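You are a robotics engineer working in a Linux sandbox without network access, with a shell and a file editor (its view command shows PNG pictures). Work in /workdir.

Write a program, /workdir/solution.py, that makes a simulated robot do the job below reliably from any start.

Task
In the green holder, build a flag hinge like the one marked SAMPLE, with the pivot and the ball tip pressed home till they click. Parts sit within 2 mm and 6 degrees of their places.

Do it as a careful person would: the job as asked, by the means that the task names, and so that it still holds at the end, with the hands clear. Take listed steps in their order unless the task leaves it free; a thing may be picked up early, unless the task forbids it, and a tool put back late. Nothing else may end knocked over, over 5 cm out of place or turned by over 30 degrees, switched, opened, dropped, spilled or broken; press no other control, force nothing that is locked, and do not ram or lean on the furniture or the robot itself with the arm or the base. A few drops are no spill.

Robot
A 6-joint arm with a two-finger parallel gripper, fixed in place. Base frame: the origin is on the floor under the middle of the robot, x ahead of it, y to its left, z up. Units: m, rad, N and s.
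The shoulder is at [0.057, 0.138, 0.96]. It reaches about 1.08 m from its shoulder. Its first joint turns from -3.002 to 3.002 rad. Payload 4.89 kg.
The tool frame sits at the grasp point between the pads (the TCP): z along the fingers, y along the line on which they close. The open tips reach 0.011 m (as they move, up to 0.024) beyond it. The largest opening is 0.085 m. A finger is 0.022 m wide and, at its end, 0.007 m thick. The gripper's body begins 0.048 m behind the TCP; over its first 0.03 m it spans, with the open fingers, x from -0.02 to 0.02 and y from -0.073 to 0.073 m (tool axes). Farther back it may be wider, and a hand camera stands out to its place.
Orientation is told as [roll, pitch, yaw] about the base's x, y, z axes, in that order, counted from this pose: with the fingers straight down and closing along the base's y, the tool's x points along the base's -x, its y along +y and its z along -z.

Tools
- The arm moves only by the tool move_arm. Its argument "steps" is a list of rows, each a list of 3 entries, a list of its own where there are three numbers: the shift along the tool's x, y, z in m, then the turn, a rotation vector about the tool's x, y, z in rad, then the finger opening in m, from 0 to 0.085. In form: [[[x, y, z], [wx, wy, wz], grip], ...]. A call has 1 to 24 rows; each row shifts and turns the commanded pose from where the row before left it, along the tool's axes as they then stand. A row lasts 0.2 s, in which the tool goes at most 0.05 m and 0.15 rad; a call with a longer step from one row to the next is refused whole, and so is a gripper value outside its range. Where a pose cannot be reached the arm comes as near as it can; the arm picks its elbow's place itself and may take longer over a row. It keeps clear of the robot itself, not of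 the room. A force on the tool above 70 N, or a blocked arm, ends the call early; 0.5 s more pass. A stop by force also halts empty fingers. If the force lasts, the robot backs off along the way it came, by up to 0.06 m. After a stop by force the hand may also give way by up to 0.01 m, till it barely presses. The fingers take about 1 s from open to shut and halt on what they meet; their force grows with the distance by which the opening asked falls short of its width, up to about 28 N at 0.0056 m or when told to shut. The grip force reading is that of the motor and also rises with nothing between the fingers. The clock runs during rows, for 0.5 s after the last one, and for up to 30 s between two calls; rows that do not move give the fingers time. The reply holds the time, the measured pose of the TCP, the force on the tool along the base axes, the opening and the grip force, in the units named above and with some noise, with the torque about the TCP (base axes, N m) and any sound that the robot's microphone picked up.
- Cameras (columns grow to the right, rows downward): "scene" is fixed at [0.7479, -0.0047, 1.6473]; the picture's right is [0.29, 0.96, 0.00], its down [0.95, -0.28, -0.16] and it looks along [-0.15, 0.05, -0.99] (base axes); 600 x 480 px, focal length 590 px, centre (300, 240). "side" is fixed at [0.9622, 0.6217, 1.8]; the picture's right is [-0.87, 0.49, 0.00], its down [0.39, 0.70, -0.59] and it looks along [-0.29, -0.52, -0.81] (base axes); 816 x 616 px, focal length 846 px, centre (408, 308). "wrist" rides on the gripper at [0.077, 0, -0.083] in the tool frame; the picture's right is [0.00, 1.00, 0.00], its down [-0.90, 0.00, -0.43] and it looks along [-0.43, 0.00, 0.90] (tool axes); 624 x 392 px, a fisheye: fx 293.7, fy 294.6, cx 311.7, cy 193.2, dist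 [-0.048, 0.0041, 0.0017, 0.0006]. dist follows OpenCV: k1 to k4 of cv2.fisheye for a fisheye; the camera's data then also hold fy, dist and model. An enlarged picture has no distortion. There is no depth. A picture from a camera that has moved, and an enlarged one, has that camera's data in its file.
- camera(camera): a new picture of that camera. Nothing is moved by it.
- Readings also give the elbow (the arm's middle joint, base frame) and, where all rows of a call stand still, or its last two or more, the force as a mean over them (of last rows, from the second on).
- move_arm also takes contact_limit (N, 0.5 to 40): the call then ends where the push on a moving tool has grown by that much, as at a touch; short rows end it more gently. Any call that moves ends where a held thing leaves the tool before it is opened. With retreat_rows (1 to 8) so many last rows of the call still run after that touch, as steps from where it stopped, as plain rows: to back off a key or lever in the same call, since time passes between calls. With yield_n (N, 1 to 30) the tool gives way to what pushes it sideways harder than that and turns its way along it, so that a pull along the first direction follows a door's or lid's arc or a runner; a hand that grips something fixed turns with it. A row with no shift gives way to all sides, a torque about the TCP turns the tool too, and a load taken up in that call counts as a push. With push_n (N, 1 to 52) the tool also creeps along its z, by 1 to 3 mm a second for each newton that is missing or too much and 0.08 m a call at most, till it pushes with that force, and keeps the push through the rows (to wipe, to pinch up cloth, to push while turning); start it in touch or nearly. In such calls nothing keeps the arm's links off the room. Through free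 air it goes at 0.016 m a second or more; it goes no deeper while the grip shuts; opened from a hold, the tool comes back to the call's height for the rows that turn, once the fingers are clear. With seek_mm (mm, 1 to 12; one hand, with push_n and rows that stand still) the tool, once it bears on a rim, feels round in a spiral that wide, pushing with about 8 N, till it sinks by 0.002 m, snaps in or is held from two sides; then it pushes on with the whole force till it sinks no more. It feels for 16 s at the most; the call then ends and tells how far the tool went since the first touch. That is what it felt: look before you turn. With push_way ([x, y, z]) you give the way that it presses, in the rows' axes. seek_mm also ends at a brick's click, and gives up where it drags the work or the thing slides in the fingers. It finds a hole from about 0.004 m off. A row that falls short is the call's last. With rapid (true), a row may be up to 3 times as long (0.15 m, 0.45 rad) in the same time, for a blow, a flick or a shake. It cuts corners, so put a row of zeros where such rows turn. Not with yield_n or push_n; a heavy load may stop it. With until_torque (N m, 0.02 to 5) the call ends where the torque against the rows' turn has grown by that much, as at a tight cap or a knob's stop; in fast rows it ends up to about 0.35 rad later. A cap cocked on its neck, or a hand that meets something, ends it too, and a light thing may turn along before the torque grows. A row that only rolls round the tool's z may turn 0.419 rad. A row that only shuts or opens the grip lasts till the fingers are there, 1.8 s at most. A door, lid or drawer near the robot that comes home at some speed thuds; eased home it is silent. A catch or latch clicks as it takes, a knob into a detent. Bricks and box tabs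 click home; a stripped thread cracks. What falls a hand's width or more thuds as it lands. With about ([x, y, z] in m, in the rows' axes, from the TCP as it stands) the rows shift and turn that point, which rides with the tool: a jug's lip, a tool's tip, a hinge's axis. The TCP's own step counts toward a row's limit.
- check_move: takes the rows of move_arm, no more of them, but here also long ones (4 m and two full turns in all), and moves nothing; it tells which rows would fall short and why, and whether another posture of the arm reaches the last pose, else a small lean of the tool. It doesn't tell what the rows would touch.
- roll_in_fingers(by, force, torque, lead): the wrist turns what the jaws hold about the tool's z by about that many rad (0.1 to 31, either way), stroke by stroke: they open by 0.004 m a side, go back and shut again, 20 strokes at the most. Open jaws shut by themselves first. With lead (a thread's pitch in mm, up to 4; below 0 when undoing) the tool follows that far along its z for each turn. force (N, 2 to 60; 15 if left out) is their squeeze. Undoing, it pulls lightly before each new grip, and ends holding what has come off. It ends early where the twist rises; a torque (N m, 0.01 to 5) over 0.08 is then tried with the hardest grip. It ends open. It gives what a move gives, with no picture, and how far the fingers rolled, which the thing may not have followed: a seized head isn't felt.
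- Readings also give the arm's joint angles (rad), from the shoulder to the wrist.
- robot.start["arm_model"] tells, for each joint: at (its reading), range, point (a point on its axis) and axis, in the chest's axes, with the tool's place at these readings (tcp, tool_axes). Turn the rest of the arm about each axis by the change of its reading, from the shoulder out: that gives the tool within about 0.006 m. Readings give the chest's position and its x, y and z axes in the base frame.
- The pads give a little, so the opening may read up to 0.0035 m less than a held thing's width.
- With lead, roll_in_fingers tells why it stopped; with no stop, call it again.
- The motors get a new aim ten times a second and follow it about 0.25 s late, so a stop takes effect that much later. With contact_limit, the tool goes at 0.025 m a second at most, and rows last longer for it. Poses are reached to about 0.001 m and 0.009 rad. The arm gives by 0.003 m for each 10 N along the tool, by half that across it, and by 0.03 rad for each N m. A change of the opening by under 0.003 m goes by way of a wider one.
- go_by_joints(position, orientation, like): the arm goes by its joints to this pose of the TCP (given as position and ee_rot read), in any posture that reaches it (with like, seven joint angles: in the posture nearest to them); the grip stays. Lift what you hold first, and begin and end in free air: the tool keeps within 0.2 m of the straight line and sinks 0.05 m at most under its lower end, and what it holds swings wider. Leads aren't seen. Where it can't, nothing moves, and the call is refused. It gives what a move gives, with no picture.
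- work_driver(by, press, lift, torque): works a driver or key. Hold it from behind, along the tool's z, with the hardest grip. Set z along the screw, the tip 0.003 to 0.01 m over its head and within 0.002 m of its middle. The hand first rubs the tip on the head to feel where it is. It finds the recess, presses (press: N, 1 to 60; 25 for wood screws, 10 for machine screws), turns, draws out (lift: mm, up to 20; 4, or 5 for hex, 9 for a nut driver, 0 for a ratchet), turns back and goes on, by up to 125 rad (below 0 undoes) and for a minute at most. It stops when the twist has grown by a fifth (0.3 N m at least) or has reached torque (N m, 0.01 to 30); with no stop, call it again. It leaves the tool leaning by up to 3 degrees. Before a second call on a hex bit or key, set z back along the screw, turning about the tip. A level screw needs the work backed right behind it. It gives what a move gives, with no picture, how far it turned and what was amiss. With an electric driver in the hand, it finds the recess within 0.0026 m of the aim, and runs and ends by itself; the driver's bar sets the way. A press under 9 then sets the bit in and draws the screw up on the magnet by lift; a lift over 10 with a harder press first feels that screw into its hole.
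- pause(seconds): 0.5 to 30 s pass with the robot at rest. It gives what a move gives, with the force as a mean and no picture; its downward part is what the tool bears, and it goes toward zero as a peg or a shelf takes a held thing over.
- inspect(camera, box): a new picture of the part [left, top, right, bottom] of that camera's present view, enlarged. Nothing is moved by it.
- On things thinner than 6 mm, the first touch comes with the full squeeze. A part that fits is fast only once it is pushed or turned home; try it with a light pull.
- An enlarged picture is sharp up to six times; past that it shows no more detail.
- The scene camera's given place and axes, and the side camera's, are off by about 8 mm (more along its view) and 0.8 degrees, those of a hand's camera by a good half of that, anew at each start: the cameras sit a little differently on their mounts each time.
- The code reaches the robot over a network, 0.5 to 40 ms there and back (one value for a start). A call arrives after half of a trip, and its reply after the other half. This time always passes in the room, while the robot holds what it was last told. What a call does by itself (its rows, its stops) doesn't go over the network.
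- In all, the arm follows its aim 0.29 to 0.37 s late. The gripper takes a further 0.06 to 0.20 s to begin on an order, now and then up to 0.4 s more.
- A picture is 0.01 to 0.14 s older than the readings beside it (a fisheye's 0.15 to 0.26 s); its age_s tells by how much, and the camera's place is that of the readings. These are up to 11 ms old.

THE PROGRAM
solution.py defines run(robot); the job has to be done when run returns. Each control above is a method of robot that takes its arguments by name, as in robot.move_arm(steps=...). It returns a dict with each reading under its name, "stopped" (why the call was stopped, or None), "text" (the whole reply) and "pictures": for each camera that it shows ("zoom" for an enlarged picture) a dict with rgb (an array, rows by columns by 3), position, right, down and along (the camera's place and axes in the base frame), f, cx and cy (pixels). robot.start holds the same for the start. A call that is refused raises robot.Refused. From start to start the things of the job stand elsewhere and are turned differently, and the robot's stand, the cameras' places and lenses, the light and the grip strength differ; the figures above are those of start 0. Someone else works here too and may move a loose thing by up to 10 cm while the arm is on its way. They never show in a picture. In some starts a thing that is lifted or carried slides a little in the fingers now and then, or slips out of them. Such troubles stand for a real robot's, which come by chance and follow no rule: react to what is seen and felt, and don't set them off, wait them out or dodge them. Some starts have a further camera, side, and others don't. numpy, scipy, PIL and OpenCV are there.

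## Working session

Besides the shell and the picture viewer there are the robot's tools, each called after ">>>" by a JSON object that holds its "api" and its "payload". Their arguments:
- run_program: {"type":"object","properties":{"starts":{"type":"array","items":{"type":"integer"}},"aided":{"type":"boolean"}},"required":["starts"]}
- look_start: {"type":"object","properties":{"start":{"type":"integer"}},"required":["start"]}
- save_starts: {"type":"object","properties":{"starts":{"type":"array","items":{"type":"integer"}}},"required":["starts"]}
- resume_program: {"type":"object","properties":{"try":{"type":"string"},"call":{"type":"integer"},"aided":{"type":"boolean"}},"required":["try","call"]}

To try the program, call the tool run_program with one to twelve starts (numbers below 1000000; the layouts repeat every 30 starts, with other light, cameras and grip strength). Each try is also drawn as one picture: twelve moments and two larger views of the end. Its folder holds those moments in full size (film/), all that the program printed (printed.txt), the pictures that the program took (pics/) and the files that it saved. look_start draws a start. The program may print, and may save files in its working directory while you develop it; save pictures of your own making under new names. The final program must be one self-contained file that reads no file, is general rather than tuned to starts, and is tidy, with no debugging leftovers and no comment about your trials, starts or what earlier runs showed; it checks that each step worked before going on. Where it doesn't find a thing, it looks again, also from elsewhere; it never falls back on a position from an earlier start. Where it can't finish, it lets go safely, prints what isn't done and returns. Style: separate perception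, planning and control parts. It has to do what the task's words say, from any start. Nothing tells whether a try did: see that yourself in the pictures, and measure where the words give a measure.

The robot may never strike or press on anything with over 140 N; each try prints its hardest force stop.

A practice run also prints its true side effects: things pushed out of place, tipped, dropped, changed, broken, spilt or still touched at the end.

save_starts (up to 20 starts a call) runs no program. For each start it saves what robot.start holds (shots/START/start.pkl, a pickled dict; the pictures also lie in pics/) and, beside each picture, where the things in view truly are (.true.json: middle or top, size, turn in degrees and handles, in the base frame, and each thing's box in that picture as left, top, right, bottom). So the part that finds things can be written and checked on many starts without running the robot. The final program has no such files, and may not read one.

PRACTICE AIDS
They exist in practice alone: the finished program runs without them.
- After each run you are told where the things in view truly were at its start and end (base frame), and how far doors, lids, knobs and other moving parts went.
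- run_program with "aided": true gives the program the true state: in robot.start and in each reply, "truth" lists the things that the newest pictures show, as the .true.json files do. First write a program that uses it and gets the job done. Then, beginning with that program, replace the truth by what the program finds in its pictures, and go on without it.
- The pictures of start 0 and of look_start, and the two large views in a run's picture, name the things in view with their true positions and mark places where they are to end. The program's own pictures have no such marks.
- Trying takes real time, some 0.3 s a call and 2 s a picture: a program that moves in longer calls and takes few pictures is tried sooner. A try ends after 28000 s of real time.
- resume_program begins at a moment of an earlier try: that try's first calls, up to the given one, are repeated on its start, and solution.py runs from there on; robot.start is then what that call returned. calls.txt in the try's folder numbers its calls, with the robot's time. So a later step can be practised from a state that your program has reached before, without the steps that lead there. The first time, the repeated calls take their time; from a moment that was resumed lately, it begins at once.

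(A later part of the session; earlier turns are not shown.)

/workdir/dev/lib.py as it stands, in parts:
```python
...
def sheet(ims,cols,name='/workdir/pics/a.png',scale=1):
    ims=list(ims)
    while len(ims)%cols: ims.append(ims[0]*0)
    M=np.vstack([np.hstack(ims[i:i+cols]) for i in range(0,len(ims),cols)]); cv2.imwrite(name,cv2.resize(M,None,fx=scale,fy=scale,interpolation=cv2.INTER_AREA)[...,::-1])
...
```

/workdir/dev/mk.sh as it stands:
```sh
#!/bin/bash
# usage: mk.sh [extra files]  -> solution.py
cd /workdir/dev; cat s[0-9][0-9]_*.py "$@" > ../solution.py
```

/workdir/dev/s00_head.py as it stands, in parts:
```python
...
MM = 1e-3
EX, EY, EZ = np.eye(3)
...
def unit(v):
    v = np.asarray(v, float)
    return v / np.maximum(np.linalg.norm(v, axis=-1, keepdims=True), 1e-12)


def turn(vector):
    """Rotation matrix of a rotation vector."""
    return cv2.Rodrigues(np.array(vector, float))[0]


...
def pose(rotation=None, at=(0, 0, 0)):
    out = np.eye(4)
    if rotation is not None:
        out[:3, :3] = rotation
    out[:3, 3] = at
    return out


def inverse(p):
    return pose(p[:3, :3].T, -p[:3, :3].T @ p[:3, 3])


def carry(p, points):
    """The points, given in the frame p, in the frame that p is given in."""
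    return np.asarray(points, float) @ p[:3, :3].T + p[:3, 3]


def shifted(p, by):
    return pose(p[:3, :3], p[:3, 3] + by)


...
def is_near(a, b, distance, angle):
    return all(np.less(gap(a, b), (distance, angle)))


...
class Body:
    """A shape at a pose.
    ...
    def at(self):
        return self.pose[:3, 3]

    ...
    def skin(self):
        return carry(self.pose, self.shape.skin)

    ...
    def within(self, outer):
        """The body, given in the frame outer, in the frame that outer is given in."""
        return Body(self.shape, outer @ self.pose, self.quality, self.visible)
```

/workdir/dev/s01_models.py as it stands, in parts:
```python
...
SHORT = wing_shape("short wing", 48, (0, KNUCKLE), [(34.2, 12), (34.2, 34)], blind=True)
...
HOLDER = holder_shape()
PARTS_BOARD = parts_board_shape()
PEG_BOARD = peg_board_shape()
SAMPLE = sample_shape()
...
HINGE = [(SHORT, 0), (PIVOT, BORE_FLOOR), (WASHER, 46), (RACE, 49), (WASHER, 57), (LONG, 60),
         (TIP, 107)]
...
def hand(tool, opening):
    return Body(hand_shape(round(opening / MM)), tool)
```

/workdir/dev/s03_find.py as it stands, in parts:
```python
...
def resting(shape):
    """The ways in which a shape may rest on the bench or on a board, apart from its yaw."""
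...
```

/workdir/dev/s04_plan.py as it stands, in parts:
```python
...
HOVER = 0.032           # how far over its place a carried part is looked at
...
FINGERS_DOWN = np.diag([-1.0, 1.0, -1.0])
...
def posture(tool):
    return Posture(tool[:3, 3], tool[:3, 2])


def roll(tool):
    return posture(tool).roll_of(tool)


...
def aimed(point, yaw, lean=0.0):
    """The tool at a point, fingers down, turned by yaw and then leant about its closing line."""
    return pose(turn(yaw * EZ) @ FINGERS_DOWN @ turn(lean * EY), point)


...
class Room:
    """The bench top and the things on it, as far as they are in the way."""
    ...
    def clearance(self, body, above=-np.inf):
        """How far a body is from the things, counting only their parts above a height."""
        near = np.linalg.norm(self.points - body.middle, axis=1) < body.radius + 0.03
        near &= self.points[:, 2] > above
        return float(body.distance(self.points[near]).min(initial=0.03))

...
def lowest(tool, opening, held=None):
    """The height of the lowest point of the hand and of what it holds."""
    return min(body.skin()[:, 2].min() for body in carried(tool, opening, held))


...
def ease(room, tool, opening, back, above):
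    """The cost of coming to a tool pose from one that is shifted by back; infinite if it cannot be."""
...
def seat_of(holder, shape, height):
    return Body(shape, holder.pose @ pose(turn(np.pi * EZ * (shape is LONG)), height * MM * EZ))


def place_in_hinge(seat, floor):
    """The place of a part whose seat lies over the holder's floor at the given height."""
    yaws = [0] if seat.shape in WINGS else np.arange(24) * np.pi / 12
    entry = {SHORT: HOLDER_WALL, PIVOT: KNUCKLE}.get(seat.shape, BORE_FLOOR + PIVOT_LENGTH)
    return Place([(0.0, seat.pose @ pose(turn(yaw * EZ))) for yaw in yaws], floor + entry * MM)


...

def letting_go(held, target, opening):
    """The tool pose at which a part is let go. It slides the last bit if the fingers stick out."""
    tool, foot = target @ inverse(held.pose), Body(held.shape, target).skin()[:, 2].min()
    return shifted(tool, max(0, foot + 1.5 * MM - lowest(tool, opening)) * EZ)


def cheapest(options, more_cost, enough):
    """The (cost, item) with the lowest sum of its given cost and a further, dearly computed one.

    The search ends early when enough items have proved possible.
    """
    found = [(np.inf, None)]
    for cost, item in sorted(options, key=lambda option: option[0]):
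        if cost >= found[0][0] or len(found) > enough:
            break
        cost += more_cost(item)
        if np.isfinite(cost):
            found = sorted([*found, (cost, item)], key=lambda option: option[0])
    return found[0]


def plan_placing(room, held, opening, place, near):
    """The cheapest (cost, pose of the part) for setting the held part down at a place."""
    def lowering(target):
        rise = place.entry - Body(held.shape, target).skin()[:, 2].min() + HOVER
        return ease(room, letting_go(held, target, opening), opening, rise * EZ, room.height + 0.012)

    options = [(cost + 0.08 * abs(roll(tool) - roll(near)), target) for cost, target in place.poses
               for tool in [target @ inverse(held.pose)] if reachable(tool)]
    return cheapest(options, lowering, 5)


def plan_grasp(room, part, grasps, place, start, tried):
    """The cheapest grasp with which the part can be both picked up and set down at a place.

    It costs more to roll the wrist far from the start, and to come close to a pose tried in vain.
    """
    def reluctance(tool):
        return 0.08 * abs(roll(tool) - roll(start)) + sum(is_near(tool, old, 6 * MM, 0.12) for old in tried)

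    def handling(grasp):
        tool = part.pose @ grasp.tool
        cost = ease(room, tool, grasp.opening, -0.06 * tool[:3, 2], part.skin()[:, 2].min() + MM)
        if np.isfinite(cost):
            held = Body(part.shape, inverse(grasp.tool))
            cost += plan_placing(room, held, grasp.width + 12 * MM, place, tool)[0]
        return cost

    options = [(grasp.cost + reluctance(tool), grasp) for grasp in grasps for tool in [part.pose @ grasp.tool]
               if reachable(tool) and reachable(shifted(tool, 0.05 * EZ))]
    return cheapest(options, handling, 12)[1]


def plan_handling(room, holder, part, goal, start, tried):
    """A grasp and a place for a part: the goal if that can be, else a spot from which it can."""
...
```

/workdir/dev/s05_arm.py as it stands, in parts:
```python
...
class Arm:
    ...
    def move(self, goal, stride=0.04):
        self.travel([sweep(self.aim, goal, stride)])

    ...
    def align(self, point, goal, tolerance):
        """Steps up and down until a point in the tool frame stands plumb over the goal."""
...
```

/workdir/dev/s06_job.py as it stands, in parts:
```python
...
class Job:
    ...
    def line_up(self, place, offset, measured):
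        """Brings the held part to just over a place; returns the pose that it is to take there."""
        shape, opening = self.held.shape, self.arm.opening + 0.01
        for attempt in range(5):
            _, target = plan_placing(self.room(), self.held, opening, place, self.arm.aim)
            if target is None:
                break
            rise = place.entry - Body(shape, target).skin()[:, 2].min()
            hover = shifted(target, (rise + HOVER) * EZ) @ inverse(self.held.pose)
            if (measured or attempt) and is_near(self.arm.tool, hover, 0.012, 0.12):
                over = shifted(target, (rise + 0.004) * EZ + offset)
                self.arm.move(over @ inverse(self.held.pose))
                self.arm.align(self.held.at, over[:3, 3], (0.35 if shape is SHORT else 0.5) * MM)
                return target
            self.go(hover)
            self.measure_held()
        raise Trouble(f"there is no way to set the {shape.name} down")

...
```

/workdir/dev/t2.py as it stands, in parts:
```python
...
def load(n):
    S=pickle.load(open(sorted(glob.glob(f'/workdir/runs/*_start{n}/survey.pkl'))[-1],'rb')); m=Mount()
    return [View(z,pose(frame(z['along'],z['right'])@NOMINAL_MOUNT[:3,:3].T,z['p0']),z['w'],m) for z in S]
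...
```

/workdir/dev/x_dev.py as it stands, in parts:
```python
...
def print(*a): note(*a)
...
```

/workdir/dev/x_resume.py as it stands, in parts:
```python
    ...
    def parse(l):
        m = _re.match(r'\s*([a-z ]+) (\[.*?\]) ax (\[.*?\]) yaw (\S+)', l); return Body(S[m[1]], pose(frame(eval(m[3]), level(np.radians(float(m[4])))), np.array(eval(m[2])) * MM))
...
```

>>> {"api": "resume_program", "payload": {"try": "051_start6341", "call": 77}}

```text
start 6341: the program ran to its end; ended at 155 s after 6 calls; force stops 2, the hardest at 70 N; side effects: fl short is still touched; fl short does not stay where it was left; picture: runs/053_start6341/film.png
truly, at the start (base frame, m): short hinge wing middle [0.708, -0.184, 0.773], turned -18.0 degrees; brass washer middle [0.755, 0.163, 0.771], turned -99.0 degrees; black ball race middle [0.748, 0.117, 0.774], turned -99.0 degrees; brass washer middle [0.74, 0.072, 0.771], turned -99.0 degrees; long hinge wing middle [0.794, -0.103, 0.756], turned 103.0 degrees; stepped pivot middle [0.802, 0.144, 0.812], turned -99.0 degrees; ball tip middle [0.781, 0.117, 0.775], turned -96.0 degrees
truly, at the end (base frame, m): short hinge wing middle [0.722, -0.147, 0.778], turned -64.0 degrees; brass washer middle [0.755, 0.163, 0.771], turned -99.0 degrees; black ball race middle [0.748, 0.117, 0.774], turned -99.0 degrees; brass washer middle [0.74, 0.072, 0.771], turned -99.0 degrees; long hinge wing middle [0.794, -0.103, 0.756], turned 103.0 degrees; stepped pivot middle [0.802, 0.144, 0.812], turned -99.0 degrees; ball tip middle [0.781, 0.117, 0.775], turned -96.0 degrees; parts board middle [0.82, -0.255, 0.768], turned -90.0 degrees; parts board middle [0.769, 0.114, 0.772], turned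 -99.0 degrees
truly, parts that move: press ram slides from 0 (shut) to 86 (open) mm: -0 at the start, -0 to -0 on the way, -0 at the end
clock: 148.3
position: [0.7296, -0.1132, 0.8005]
ee_rot: [-0.026, -1.171, -2.326]
force: [-0.9, 0.3, 1.2]
mean force: [-6.26, -4.34, 12.37]
torque: [0.18, -0.21, 0.03]
gripper_width: 0.02
grip_force: 22.5
joint angles: [-0.108, 1.199, 0.0, 0.731, 0.951, 2.372, 2.679]
elbow: [0.4519, -0.0375, 1.1145]
joints allow a turn about the tool's z of: [0.349, -5.76]
chest position: [-0.0006, -0.0002, 0.96]
chest axes: [[1.0, 0.0, 0.0007], [0.0, 1.0, 0.0001], [-0.0007, -0.0001, 1.0]]
stops so far: 1, the hardest at 70 N
stopped in row 4: the force on the tool passed its limit at 70 N (the readings are from after the stop); the commanded pose is now the measured one
[0.7317, -0.1119, 0.8082] [0.3, 0.4, -1.5] [0.02, -0.03, 0.0] None
[0.73, -0.1134, 0.7985] [-0.2, -1.1, 0.1] [0.14, -0.12, 0.05] 0.02 stopped in row 10: the force on the tool passed its limit at 70 N (the readings are from after the stop); the commanded pose is now the measured one
[0.7322, -0.1128, 0.7961] [-5.9, -1.9, 9.9] [0.57, -0.75, 0.24] 0.0195 None
```

```bash
cd /workdir; cp dev/final_050.py solution.py; ls runs/053*/pics
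```

```text
102_scene.json
102_scene.png
103_side.json
103_side.png
104_wrist.json
104_wrist.png
```

```bash
cd /workdir; cat > /tmp/f2.py <<'EOF'
exec(open('/workdir/dev/lib.py').read())
R = Rotation.from_euler("xyz", [-0.026,-1.171,-2.326]).as_matrix() @ FINGERS_DOWN
T=pose(R,[0.7322,-0.1128,0.7961]); print(T.round(3))
F=np.array([-5.9,-1.9,9.9+1.4]); tq=np.array([0.57,-0.75,0.24]); r=np.cross(F,tq)/(F@F)
for l in np.arange(-0.12,0.05,0.02):
    p=T[:3,3]+r+l*unit(F); print(round(l,2),(p*1e3).round(0),(carry(inverse(T),p)*1e3).round(0))
P=posture(T); print(P.joints, P.sideways, roll(T), lowest(T,0.02))
ims=[]
for n in ('102_scene','103_side'):
    z=json.load(open(f'/workdir/runs/053_start6341/pics/{n}.json')); im=cv2.imread(f'/workdir/runs/053_start6341/pics/{n}.png')[...,::-1]
    d=np.array([0.82,-0.03,0.8])-z['position']; u=np.array([d@z['right'],d@z['down']])/(d@z['along'])*z['f']+[z['cx'],z['cy']]
    k=2.6; ims.append(cv2.warpAffine(im.copy(),np.array([[k,0,400-k*u[0]],[0,k,400-k*u[1]]]),(800,800),flags=cv2.INTER_CUBIC))
sheet(ims,2)
EOF
python /tmp/f2.py
```

```text
[[ 0.267  0.711 -0.65   0.732]
 [ 0.283 -0.703 -0.653 -0.113]
 [-0.921 -0.01  -0.389  0.796]
 [ 0.     0.     0.     1.   ]]
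-0.12 [835. -48. 724.] [112.  28. -81.]
-0.1 [826. -51. 742.] [ 93.  24. -80.]
-0.08 [817. -54. 759.] [ 73.  19. -79.]
-0.06 [808. -57. 777.] [ 54.  15. -78.]
-0.04 [799. -60. 794.] [ 35.  10. -77.]
-0.02 [790. -63. 812.] [ 15.   5. -76.]
0.0 [780. -66. 829.] [ -4.   1. -75.]
0.02 [771. -68. 847.] [-24.  -4. -74.]
0.04 [762. -71. 864.] [-43.  -8. -73.]
[[ 0.89   0.045  0.89 ]
 [ 0.834  0.051  0.973]
 [ 0.819 -0.082  0.973]] -0.7187289150427831 2.6787657301982892 0.7355872607096317
```

View /workdir/pics/a.png

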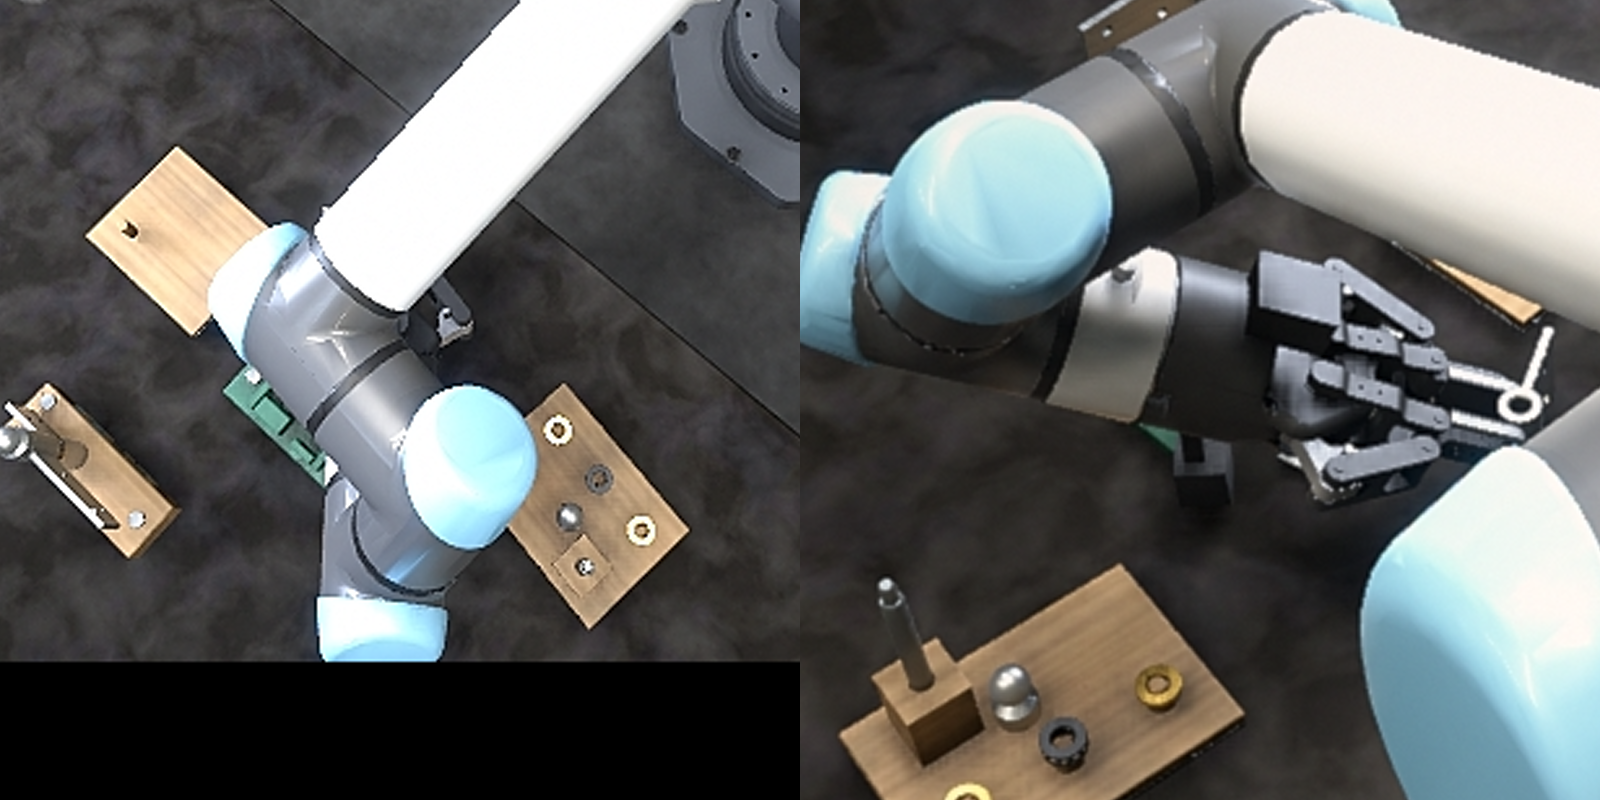

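```bash
cd /workdir/dev; python - <<'EOF'
def sub(path, old, new, count=1):
    s = open(path).read()
    assert s.count(old) == count, (path, old, s.count(old))
    open(path, 'w').write(s.replace(old, new))
P='s04_plan.py'; J='s06_job.py'
sub(P,'''    return shifted(tool, max(0, foot + 1.5 * MM - lowest(tool, opening)) * EZ)
''','''    skin = hand(tool, opening).shape.skin
    tips = carry(tool, skin[skin[:, 2] > 0])
    return shifted(tool, max(0, foot + 1.5 * MM - tips[:, 2].min()) * EZ)


def entering(held, target, opening, place):
    """The tool pose at which a part, or else the finger tips, first come to the height of a place."""
    tool, foot = target @ inverse(held.pose), Body(held.shape, target).skin()[:, 2].min()
    return max(shifted(tool, (place.entry - foot) * EZ), letting_go(held, target, opening),
               key=lambda option: option[2, 3])
''')
sub(P,'''        rise = place.entry - Body(held.shape, target).skin()[:, 2].min() + HOVER
        return ease(room, letting_go(held, target, opening), opening, rise * EZ, room.height + 0.012)
''','''        low = letting_go(held, target, opening)
        rise = entering(held, target, opening, place)[2, 3] + HOVER - low[2, 3]
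        return ease(room, low, opening, rise * EZ, room.height + 0.012)
''')
sub(J,'''            rise = place.entry - Body(shape, target).skin()[:, 2].min()
            hover = shifted(target, (rise + HOVER) * EZ) @ inverse(self.held.pose)
            if (measured or attempt) and is_near(self.arm.tool, hover, 0.012, 0.12):
                over = shifted(target, (rise + 0.004) * EZ + offset)
                self.arm.move(over @ inverse(self.held.pose))
                self.arm.align(self.held.at, over[:3, 3], (0.35 if shape is SHORT else 0.5) * MM)
''','''            entry = entering(self.held, target, opening, place)
            hover, over = shifted(entry, HOVER * EZ), shifted(entry, 0.004 * EZ + offset)
            if (measured or attempt) and is_near(self.arm.tool, hover, 0.012, 0.12):
                self.arm.move(over)
                self.arm.align(self.held.at, self.held.within(over).at, (0.35 if shape is SHORT else 0.5) * MM)
''')
EOF
./mk.sh; python tidy.py; cat > /tmp/f3.py <<'EOF'
exec(open('/workdir/dev/lib.py').read())
import sys
new_lg,new_pp=letting_go,plan_placing
src=open('/workdir/dev/bak50/s04_plan.py').read()
exec(src[src.index("def letting_go"):src.index("def cheapest")]); exec(src[src.index("def plan_placing"):src.index("def plan_grasp")]); old_lg,old_pp=letting_go,plan_placing
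rng=np.random.default_rng(int(sys.argv[1])); t0=time.time()
while time.time()-t0<150:
    hx,hy=rng.choice([0.81,0.86,0.91]),rng.choice([-0.065,0.035,0.135])
    holder=Body(HOLDER,pose(turn(-np.pi/2*EZ),[hx,hy,0.758]))
    k=rng.choice([0,0,5,5,1,6]); shape=HINGE[k][0]
    things=[holder,Body(SAMPLE,pose(turn(-np.pi/2*EZ),[hx+0.12,hy-0.124,0.75])),Body(PEG_BOARD,pose(turn(-np.pi/2*EZ),[hx-0.016,hy-0.225,0.75])),Body(PARTS_BOARD,pose(turn(-1.7*EZ),[hx-0.06,hy+0.17,0.75]))]+[seat_of(holder,*h) for h in HINGE[:k]]
    st=[b for b in resting(shape) if abs(b.pose[2,2])<0.3][::2]; st=st[rng.integers(len(st))]
    part=Body(shape,pose(turn(rng.uniform(-3.14,3.14)*EZ),[hx-rng.uniform(0.06,0.2),hy+rng.uniform(-0.2,0.1),0.75])@st.pose)
    room=Room(0.75,things)
    if room.clearance(part)<0.004: continue
    goal=place_in_hinge(seat_of(holder,*HINGE[k]),holder.at[2]); out=[]
    for letting_go,plan_placing in ((old_lg,old_pp),(new_lg,new_pp)):
        try:
            g,p=plan_handling(room,holder,part,goal,aimed(part.middle+0.2*EZ,0),[])
            held=Body(shape,inverse(g.tool)); _,tg=plan_placing(room,held,g.width+0.01,p,part.pose@g.tool); T=tg@g.tool
            out.append("%s%s c%.2f camz %.2f raise %.1f low %.1f"%('goal' if p is goal else 'stand' if tg[2,2]>0.9 else 'lay',' rough' if g.rough else '',g.cost,T[2,0],(letting_go(held,tg,g.width+0.01)[2,3]-T[2,3])*1e3,(lowest(T,g.width+0.01)-0.75)*1e3))
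        except NoWay: out.append('none')
    print(shape.name, out[0], '' if out[0]==out[1] else ' ==> '+out[1],flush=True)
EOF
(OMP_NUM_THREADS=1 python /tmp/f3.py 0 > /tmp/f3_0.txt 2>&1 &  OMP_NUM_THREADS=1 python /tmp/f3.py 1 > /tmp/f3_1.txt 2>&1; wait); cat /tmp/f3_[01].txt | wc -l;  cat /tmp/f3_[01].txt | grep -E "==>|none|Error" | sort; cat /tmp/f3_[01].txt | grep -v "==>" | sed -E 's/ c[0-9].*camz (-?).*/ \1/' | sort | uniq -c
```

```text
lines 2291 long [2111] trailing []
unused []
attrs never read []
suspicious ['print(f"Mishap: {trouble}.")', 'print(f"The hand could not be drawn back: {trouble}.")', 'print("The hinge is built.")', 'print(f"Not done: fitting the {\', \'.join(left)}." if left else "Not done: truing up the long wing.")']
151
ball tip goal c0.89 camz -0.83 raise 22.0 low 94.5  ==> goal c0.89 camz -0.67 raise 4.8 low 111.7
ball tip goal c0.89 camz -0.83 raise 22.0 low 94.5  ==> goal c0.89 camz -0.67 raise 4.8 low 111.7
ball tip goal c0.89 camz -0.83 raise 22.0 low 94.5  ==> goal c0.89 camz -0.75 raise 6.7 low 109.8
ball tip goal c0.89 camz -0.83 raise 22.0 low 94.5  ==> goal c0.89 camz -0.75 raise 6.7 low 109.8
ball tip goal c0.89 camz -0.83 raise 22.0 low 94.5  ==> goal c0.89 camz -0.75 raise 6.7 low 109.8
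ball tip goal c0.89 camz -0.83 raise 22.0 low 94.5  ==> goal c0.89 camz -0.83 raise 8.3 low 94.5
ball tip goal c0.89 camz -0.83 raise 22.0 low 94.5  ==> goal c0.89 camz -0.83 raise 8.3 low 94.5
ball tip goal c0.89 camz -0.83 raise 22.0 low 94.5  ==> goal c0.89 camz -0.83 raise 8.3 low 94.5
ball tip goal c0.89 camz -0.83 raise 22.0 low 94.5  ==> goal c0.89 camz -0.83 raise 8.3 low 94.5
ball tip goal c0.89 camz -0.83 raise 22.0 low 94.5  ==> goal c0.89 camz -0.83 raise 8.3 low 94.5
ball tip goal c0.89 camz -0.83 raise 22.0 low 94.5  ==> goal c0.89 camz -0.83 raise 8.3 low 94.5
ball tip goal c0.89 camz -0.83 raise 22.0 low 94.5  ==> goal c0.89 camz -0.83 raise 8.3 low 94.5
ball tip goal c0.89 camz -0.83 raise 22.0 low 94.5  ==> goal c0.89 camz -0.83 raise 8.3 low 94.5
ball tip goal c0.89 camz -0.83 raise 22.0 low 94.5  ==> goal c0.89 camz 0.75 raise 6.7 low 109.8
ball tip goal c0.89 camz -0.83 raise 22.0 low 94.5  ==> goal c0.89 camz 0.83 raise 8.3 low 108.2
ball tip goal c0.89 camz -0.83 raise 22.0 low 94.5  ==> goal c0.89 camz 0.83 raise 8.3 low 108.2
ball tip goal c0.89 camz -0.83 raise 22.0 low 94.5  ==> goal c0.89 camz 0.83 raise 8.3 low 108.2
ball tip goal c0.89 camz -0.83 raise 22.0 low 94.5  ==> goal c0.89 camz 0.83 raise 8.3 low 108.2
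ball tip goal c0.89 camz -0.83 raise 22.0 low 94.5  ==> goal c0.89 camz 0.83 raise 8.3 low 108.2
long wing stand c2.67 camz -0.90 raise 14.4 low -12.9  ==> stand c2.67 camz 0.90 raise 0.0 low 21.4
long wing stand c2.67 camz -0.90 raise 14.4 low -12.9  ==> stand c2.67 camz 0.90 raise 0.0 low 21.4
long wing stand c2.67 camz -0.90 raise 14.4 low -12.9  ==> stand c2.67 camz 0.94 raise 0.0 low 16.0
long wing stand c2.67 camz -0.90 raise 14.4 low -12.9  ==> stand c2.67 camz 0.94 raise 0.0 low 16.0
long wing stand c2.67 camz -0.90 raise 14.4 low -12.9  ==> stand c2.67 camz 0.94 raise 0.0 low 16.0
long wing stand c2.67 camz -0.90 raise 14.4 low -12.9  ==> stand c2.67 camz 0.94 raise 0.0 low 16.0
long wing stand c2.67 camz -0.90 raise 14.4 low -12.9  ==> stand c2.67 camz 0.94 raise 0.0 low 16.0
long wing stand c2.67 camz -0.90 raise 14.4 low -12.9  ==> stand c2.67 camz 0.97 raise -0.0 low 3.7
long wing stand c2.67 camz -0.90 raise 14.4 low -12.9  ==> stand c3.20 camz 0.90 raise 0.0 low 21.4
long wing stand c2.67 camz -0.90 raise 14.4 low -12.9  ==> stand c3.20 camz 0.90 raise 0.0 low 21.4
long wing stand c2.67 camz -0.94 raise 28.7 low -27.2  ==> stand c2.67 camz 0.94 raise 0.0 low 16.0
long wing stand c2.67 camz -0.94 raise 28.7 low -27.2  ==> stand c2.67 camz 0.94 raise 0.0 low 16.0
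long wing stand c2.67 camz -0.94 raise 28.7 low -27.2  ==> stand c3.20 camz 0.94 raise 0.0 low 16.0
long wing stand c2.67 camz -0.97 raise 42.3 low -40.8  ==> stand c2.67 camz 0.97 raise -0.0 low 3.7
long wing stand c2.67 camz -0.97 raise 42.3 low -40.8  ==> stand c2.67 camz 0.97 raise -0.0 low 3.7
long wing stand c2.67 camz -0.97 raise 42.3 low -40.8  ==> stand c2.67 camz 0.97 raise -0.0 low 3.7
long wing stand c3.20 camz -0.90 raise 14.4 low -12.9  ==> stand c3.20 camz 0.90 raise 0.0 low 21.4
short wing stand c2.29 camz -0.90 raise 14.4 low -12.9  ==> lay c0.00 camz -0.00 raise 0.0 low 6.7
short wing stand c2.29 camz -0.90 raise 14.4 low -12.9  ==> lay c0.00 camz -0.00 raise 0.0 low 6.7
short wing stand c2.29 camz -0.90 raise 14.4 low -12.9  ==> stand c2.29 camz 0.90 raise 0.0 low 21.4
short wing stand c2.29 camz -0.90 raise 14.4 low -12.9  ==> stand c2.29 camz 0.90 raise 0.0 low 21.4
short wing stand c2.29 camz -0.90 raise 14.4 low -12.9  ==> stand c2.29 camz 0.94 raise 0.0 low 16.0
short wing stand c2.29 camz -0.90 raise 14.4 low -12.9  ==> stand c2.29 camz 0.94 raise 0.0 low 16.0
short wing stand c2.29 camz -0.90 raise 14.4 low -12.9  ==> stand c2.29 camz 0.94 raise 0.0 low 16.0
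short wing stand c2.29 camz -0.90 raise 14.4 low -12.9  ==> stand c2.29 camz 0.94 raise 0.0 low 16.0
short wing stand c2.29 camz -0.90 raise 14.4 low -12.9  ==> stand c2.29 camz 0.94 raise 0.0 low 16.0
short wing stand c2.29 camz -0.90 raise 14.4 low -12.9  ==> stand c2.29 camz 0.94 raise 0.0 low 16.0
short wing stand c2.29 camz -0.90 raise 14.4 low -12.9  ==> stand c2.29 camz 0.94 raise 0.0 low 16.0
short wing stand c2.29 camz -0.90 raise 14.4 low -12.9  ==> stand c2.29 camz 0.94 raise 0.0 low 16.0
short wing stand c2.29 camz -0.90 raise 14.4 low -12.9  ==> stand c2.29 camz 0.94 raise 0.0 low 16.0
short wing stand c2.29 camz -0.90 raise 14.4 low -12.9  ==> stand c2.29 camz 0.94 raise 0.0 low 16.0
short wing stand c2.29 camz -0.90 raise 14.4 low -12.9  ==> stand c4.00 camz 0.97 raise 0.0 low 3.7
short wing stand c2.29 camz -0.94 raise 28.7 low -27.2  ==> stand c2.29 camz 0.97 raise 0.0 low 3.7
short wing stand c2.29 camz -0.97 raise 42.3 low -40.8  ==> stand c2.29 camz 0.97 raise 0.0 low 3.7
short wing stand c3.20 camz -0.94 raise 28.7 low -27.2  ==> lay c0.00 camz -0.00 raise 0.0 low 6.7
      7 ball tip goal 
      1 ball tip goal -
      9 ball tip lay 
      3 long wing lay -
     28 long wing stand 
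     11 pivot goal 
     13 pivot goal -
      3 pivot lay 
     22 short wing stand 
```

```bash
cd /workdir/dev; grep -n "0.35 if shape is SHORT" s06_job.py; grep -n "def line_up" -A32 s06_job.py; grep -n "def letting_go" -B2 -A40 s04_plan.py
```

```text
379:                self.arm.align(self.held.at, self.held.within(over).at, (0.35 if shape is SHORT else 0.5) * MM)
368:    def line_up(self, place, offset, measured):
369-        """Brings the held part to just over a place; returns the pose that it is to take there."""
370-        shape, opening = self.held.shape, self.arm.opening + 0.01
371-        for attempt in range(5):
372-            _, target = plan_placing(self.room(), self.held, opening, place, self.arm.aim)
373-            if target is None:
374-                break
375-            entry = entering(self.held, target, opening, place)
376-            hover, over = shifted(entry, HOVER * EZ), shifted(entry, 0.004 * EZ + offset)
377-            if (measured or attempt) and is_near(self.arm.tool, hover, 0.012, 0.12):
378-                self.arm.move(over)
379-                self.arm.align(self.held.at, self.held.within(over).at, (0.35 if shape is SHORT else 0.5) * MM)
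380-                return target
381-            self.go(hover)
382-            self.measure_held()
383-        raise Trouble(f"there is no way to set the {shape.name} down")
384-
385-    def set_down(self, place):
386-        """Lowers the held part until it is at its place, and lifts it for a new try if it catches."""
387-        shape = self.held.shape
388-        for attempt, nudge in enumerate((0, 0, 1.2, -1.2, 2.2, -2.2)):
389-            offset = nudge * MM * unit(self.arm.tool[:3, 0] * [1, 1, 0])
390-            if shape is SHORT:
391-                offset = (nudge / 3 - 0.6) * MM * self.holder.pose[:3, 0]
392-            target = self.line_up(place, offset, measured=attempt > 0)
393-            start = self.arm.tool[2, 3]
394-            length = start - letting_go(self.held, target, self.arm.opening + 0.01)[2, 3]
395-            beyond = 0 if shape in RINGS else 4 * MM
396-            left = self.arm.creep(-EZ, length + beyond, 5) - beyond
397-            if left < (8 if shape in PRESSED else 2) * MM or self.holds_threaded():
398-                return Body(shape, target)
399-            self.arm.shift((start + HOVER - 0.004 - self.arm.tool[2, 3]) * EZ, 0.01)
400-            self.measure_held()
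383-
384-
385:def letting_go(held, target, opening):
386-    """The tool pose at which a part is let go. It slides the last bit if the fingers stick out."""
387-    tool, foot = target @ inverse(held.pose), Body(held.shape, target).skin()[:, 2].min()
388-    skin = hand(tool, opening).shape.skin
389-    tips = carry(tool, skin[skin[:, 2] > 0])
390-    return shifted(tool, max(0, foot + 1.5 * MM - tips[:, 2].min()) * EZ)
391-
392-
393-def entering(held, target, opening, place):
394-    """The tool pose at which a part, or else the finger tips, first come to the height of a place."""
395-    tool, foot = target @ inverse(held.pose), Body(held.shape, target).skin()[:, 2].min()
396-    return max(shifted(tool, (place.entry - foot) * EZ), letting_go(held, target, opening),
397-               key=lambda option: option[2, 3])
398-
399-
400-def cheapest(options, more_cost, enough):
401-    """The (cost, item) with the lowest sum of its given cost and a further, dearly computed one.
402-
403-    The search ends early when enough items have proved possible.
404-    """
405-    found = [(np.inf, None)]
406-    for cost, item in sorted(options, key=lambda option: option[0]):
407-        if cost >= found[0][0] or len(found) > enough:
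408-            break
409-        cost += more_cost(item)
410-        if np.isfinite(cost):
411-            found = sorted([*found, (cost, item)], key=lambda option: option[0])
412-    return found[0]
413-
414-
415-def plan_placing(room, held, opening, place, near):
416-    """The cheapest (cost, pose of the part) for setting the held part down at a place."""
417-    def lowering(target):
418-        low = letting_go(held, target, opening)
419-        rise = entering(held, target, opening, place)[2, 3] + HOVER - low[2, 3]
420-        return ease(room, low, opening, rise * EZ, room.height + 0.012)
421-
422-    options = [(cost + 0.08 * abs(roll(tool) - roll(near)), target) for cost, target in place.poses
423-               for tool in [target @ inverse(held.pose)] if reachable(tool)]
424-    return cheapest(options, lowering, 5)
425-
```

```bash
cd /workdir/dev; python - <<'E'
s=open('s06_job.py').read()
s=s.replace("""                self.arm.align(self.held.at, self.held.within(over).at, (0.35 if shape is SHORT else 0.5) * MM)
""","""                tolerance = (0.35 if shape is SHORT else 0.5) * MM
                self.arm.align(self.held.at, self.held.within(over).at, tolerance)
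""")
open('s06_job.py','w').write(s)
E
./mk.sh; python tidy.py; cp ../solution.py final_054.py; mkdir -p bak54; cp s0*.py bak54/; wc -l ../solution.py; python -c "import ast;ast.parse(open('/workdir/solution.py').read())"; python -c "print([7020+31*k for k in range(30)], [(7020+31*k)%30 for k in range(30)])"
```

```text
lines 2292 long [] trailing []
unused []
attrs never read []
suspicious ['print(f"Mishap: {trouble}.")', 'print(f"The hand could not be drawn back: {trouble}.")', 'print("The hinge is built.")', 'print(f"Not done: fitting the {\', \'.join(left)}." if left else "Not done: truing up the long wing.")']
2292 ../solution.py
[7020, 7051, 7082, 7113, 7144, 7175, 7206, 7237, 7268, 7299, 7330, 7361, 7392, 7423, 7454, 7485, 7516, 7547, 7578, 7609, 7640, 7671, 7702, 7733, 7764, 7795, 7826, 7857, 7888, 7919] [0, 1, 2, 3, 4, 5, 6, 7, 8, 9, 10, 11, 12, 13, 14, 15, 16, 17, 18, 19, 20, 21, 22, 23, 24, 25, 26, 27, 28, 29]
```

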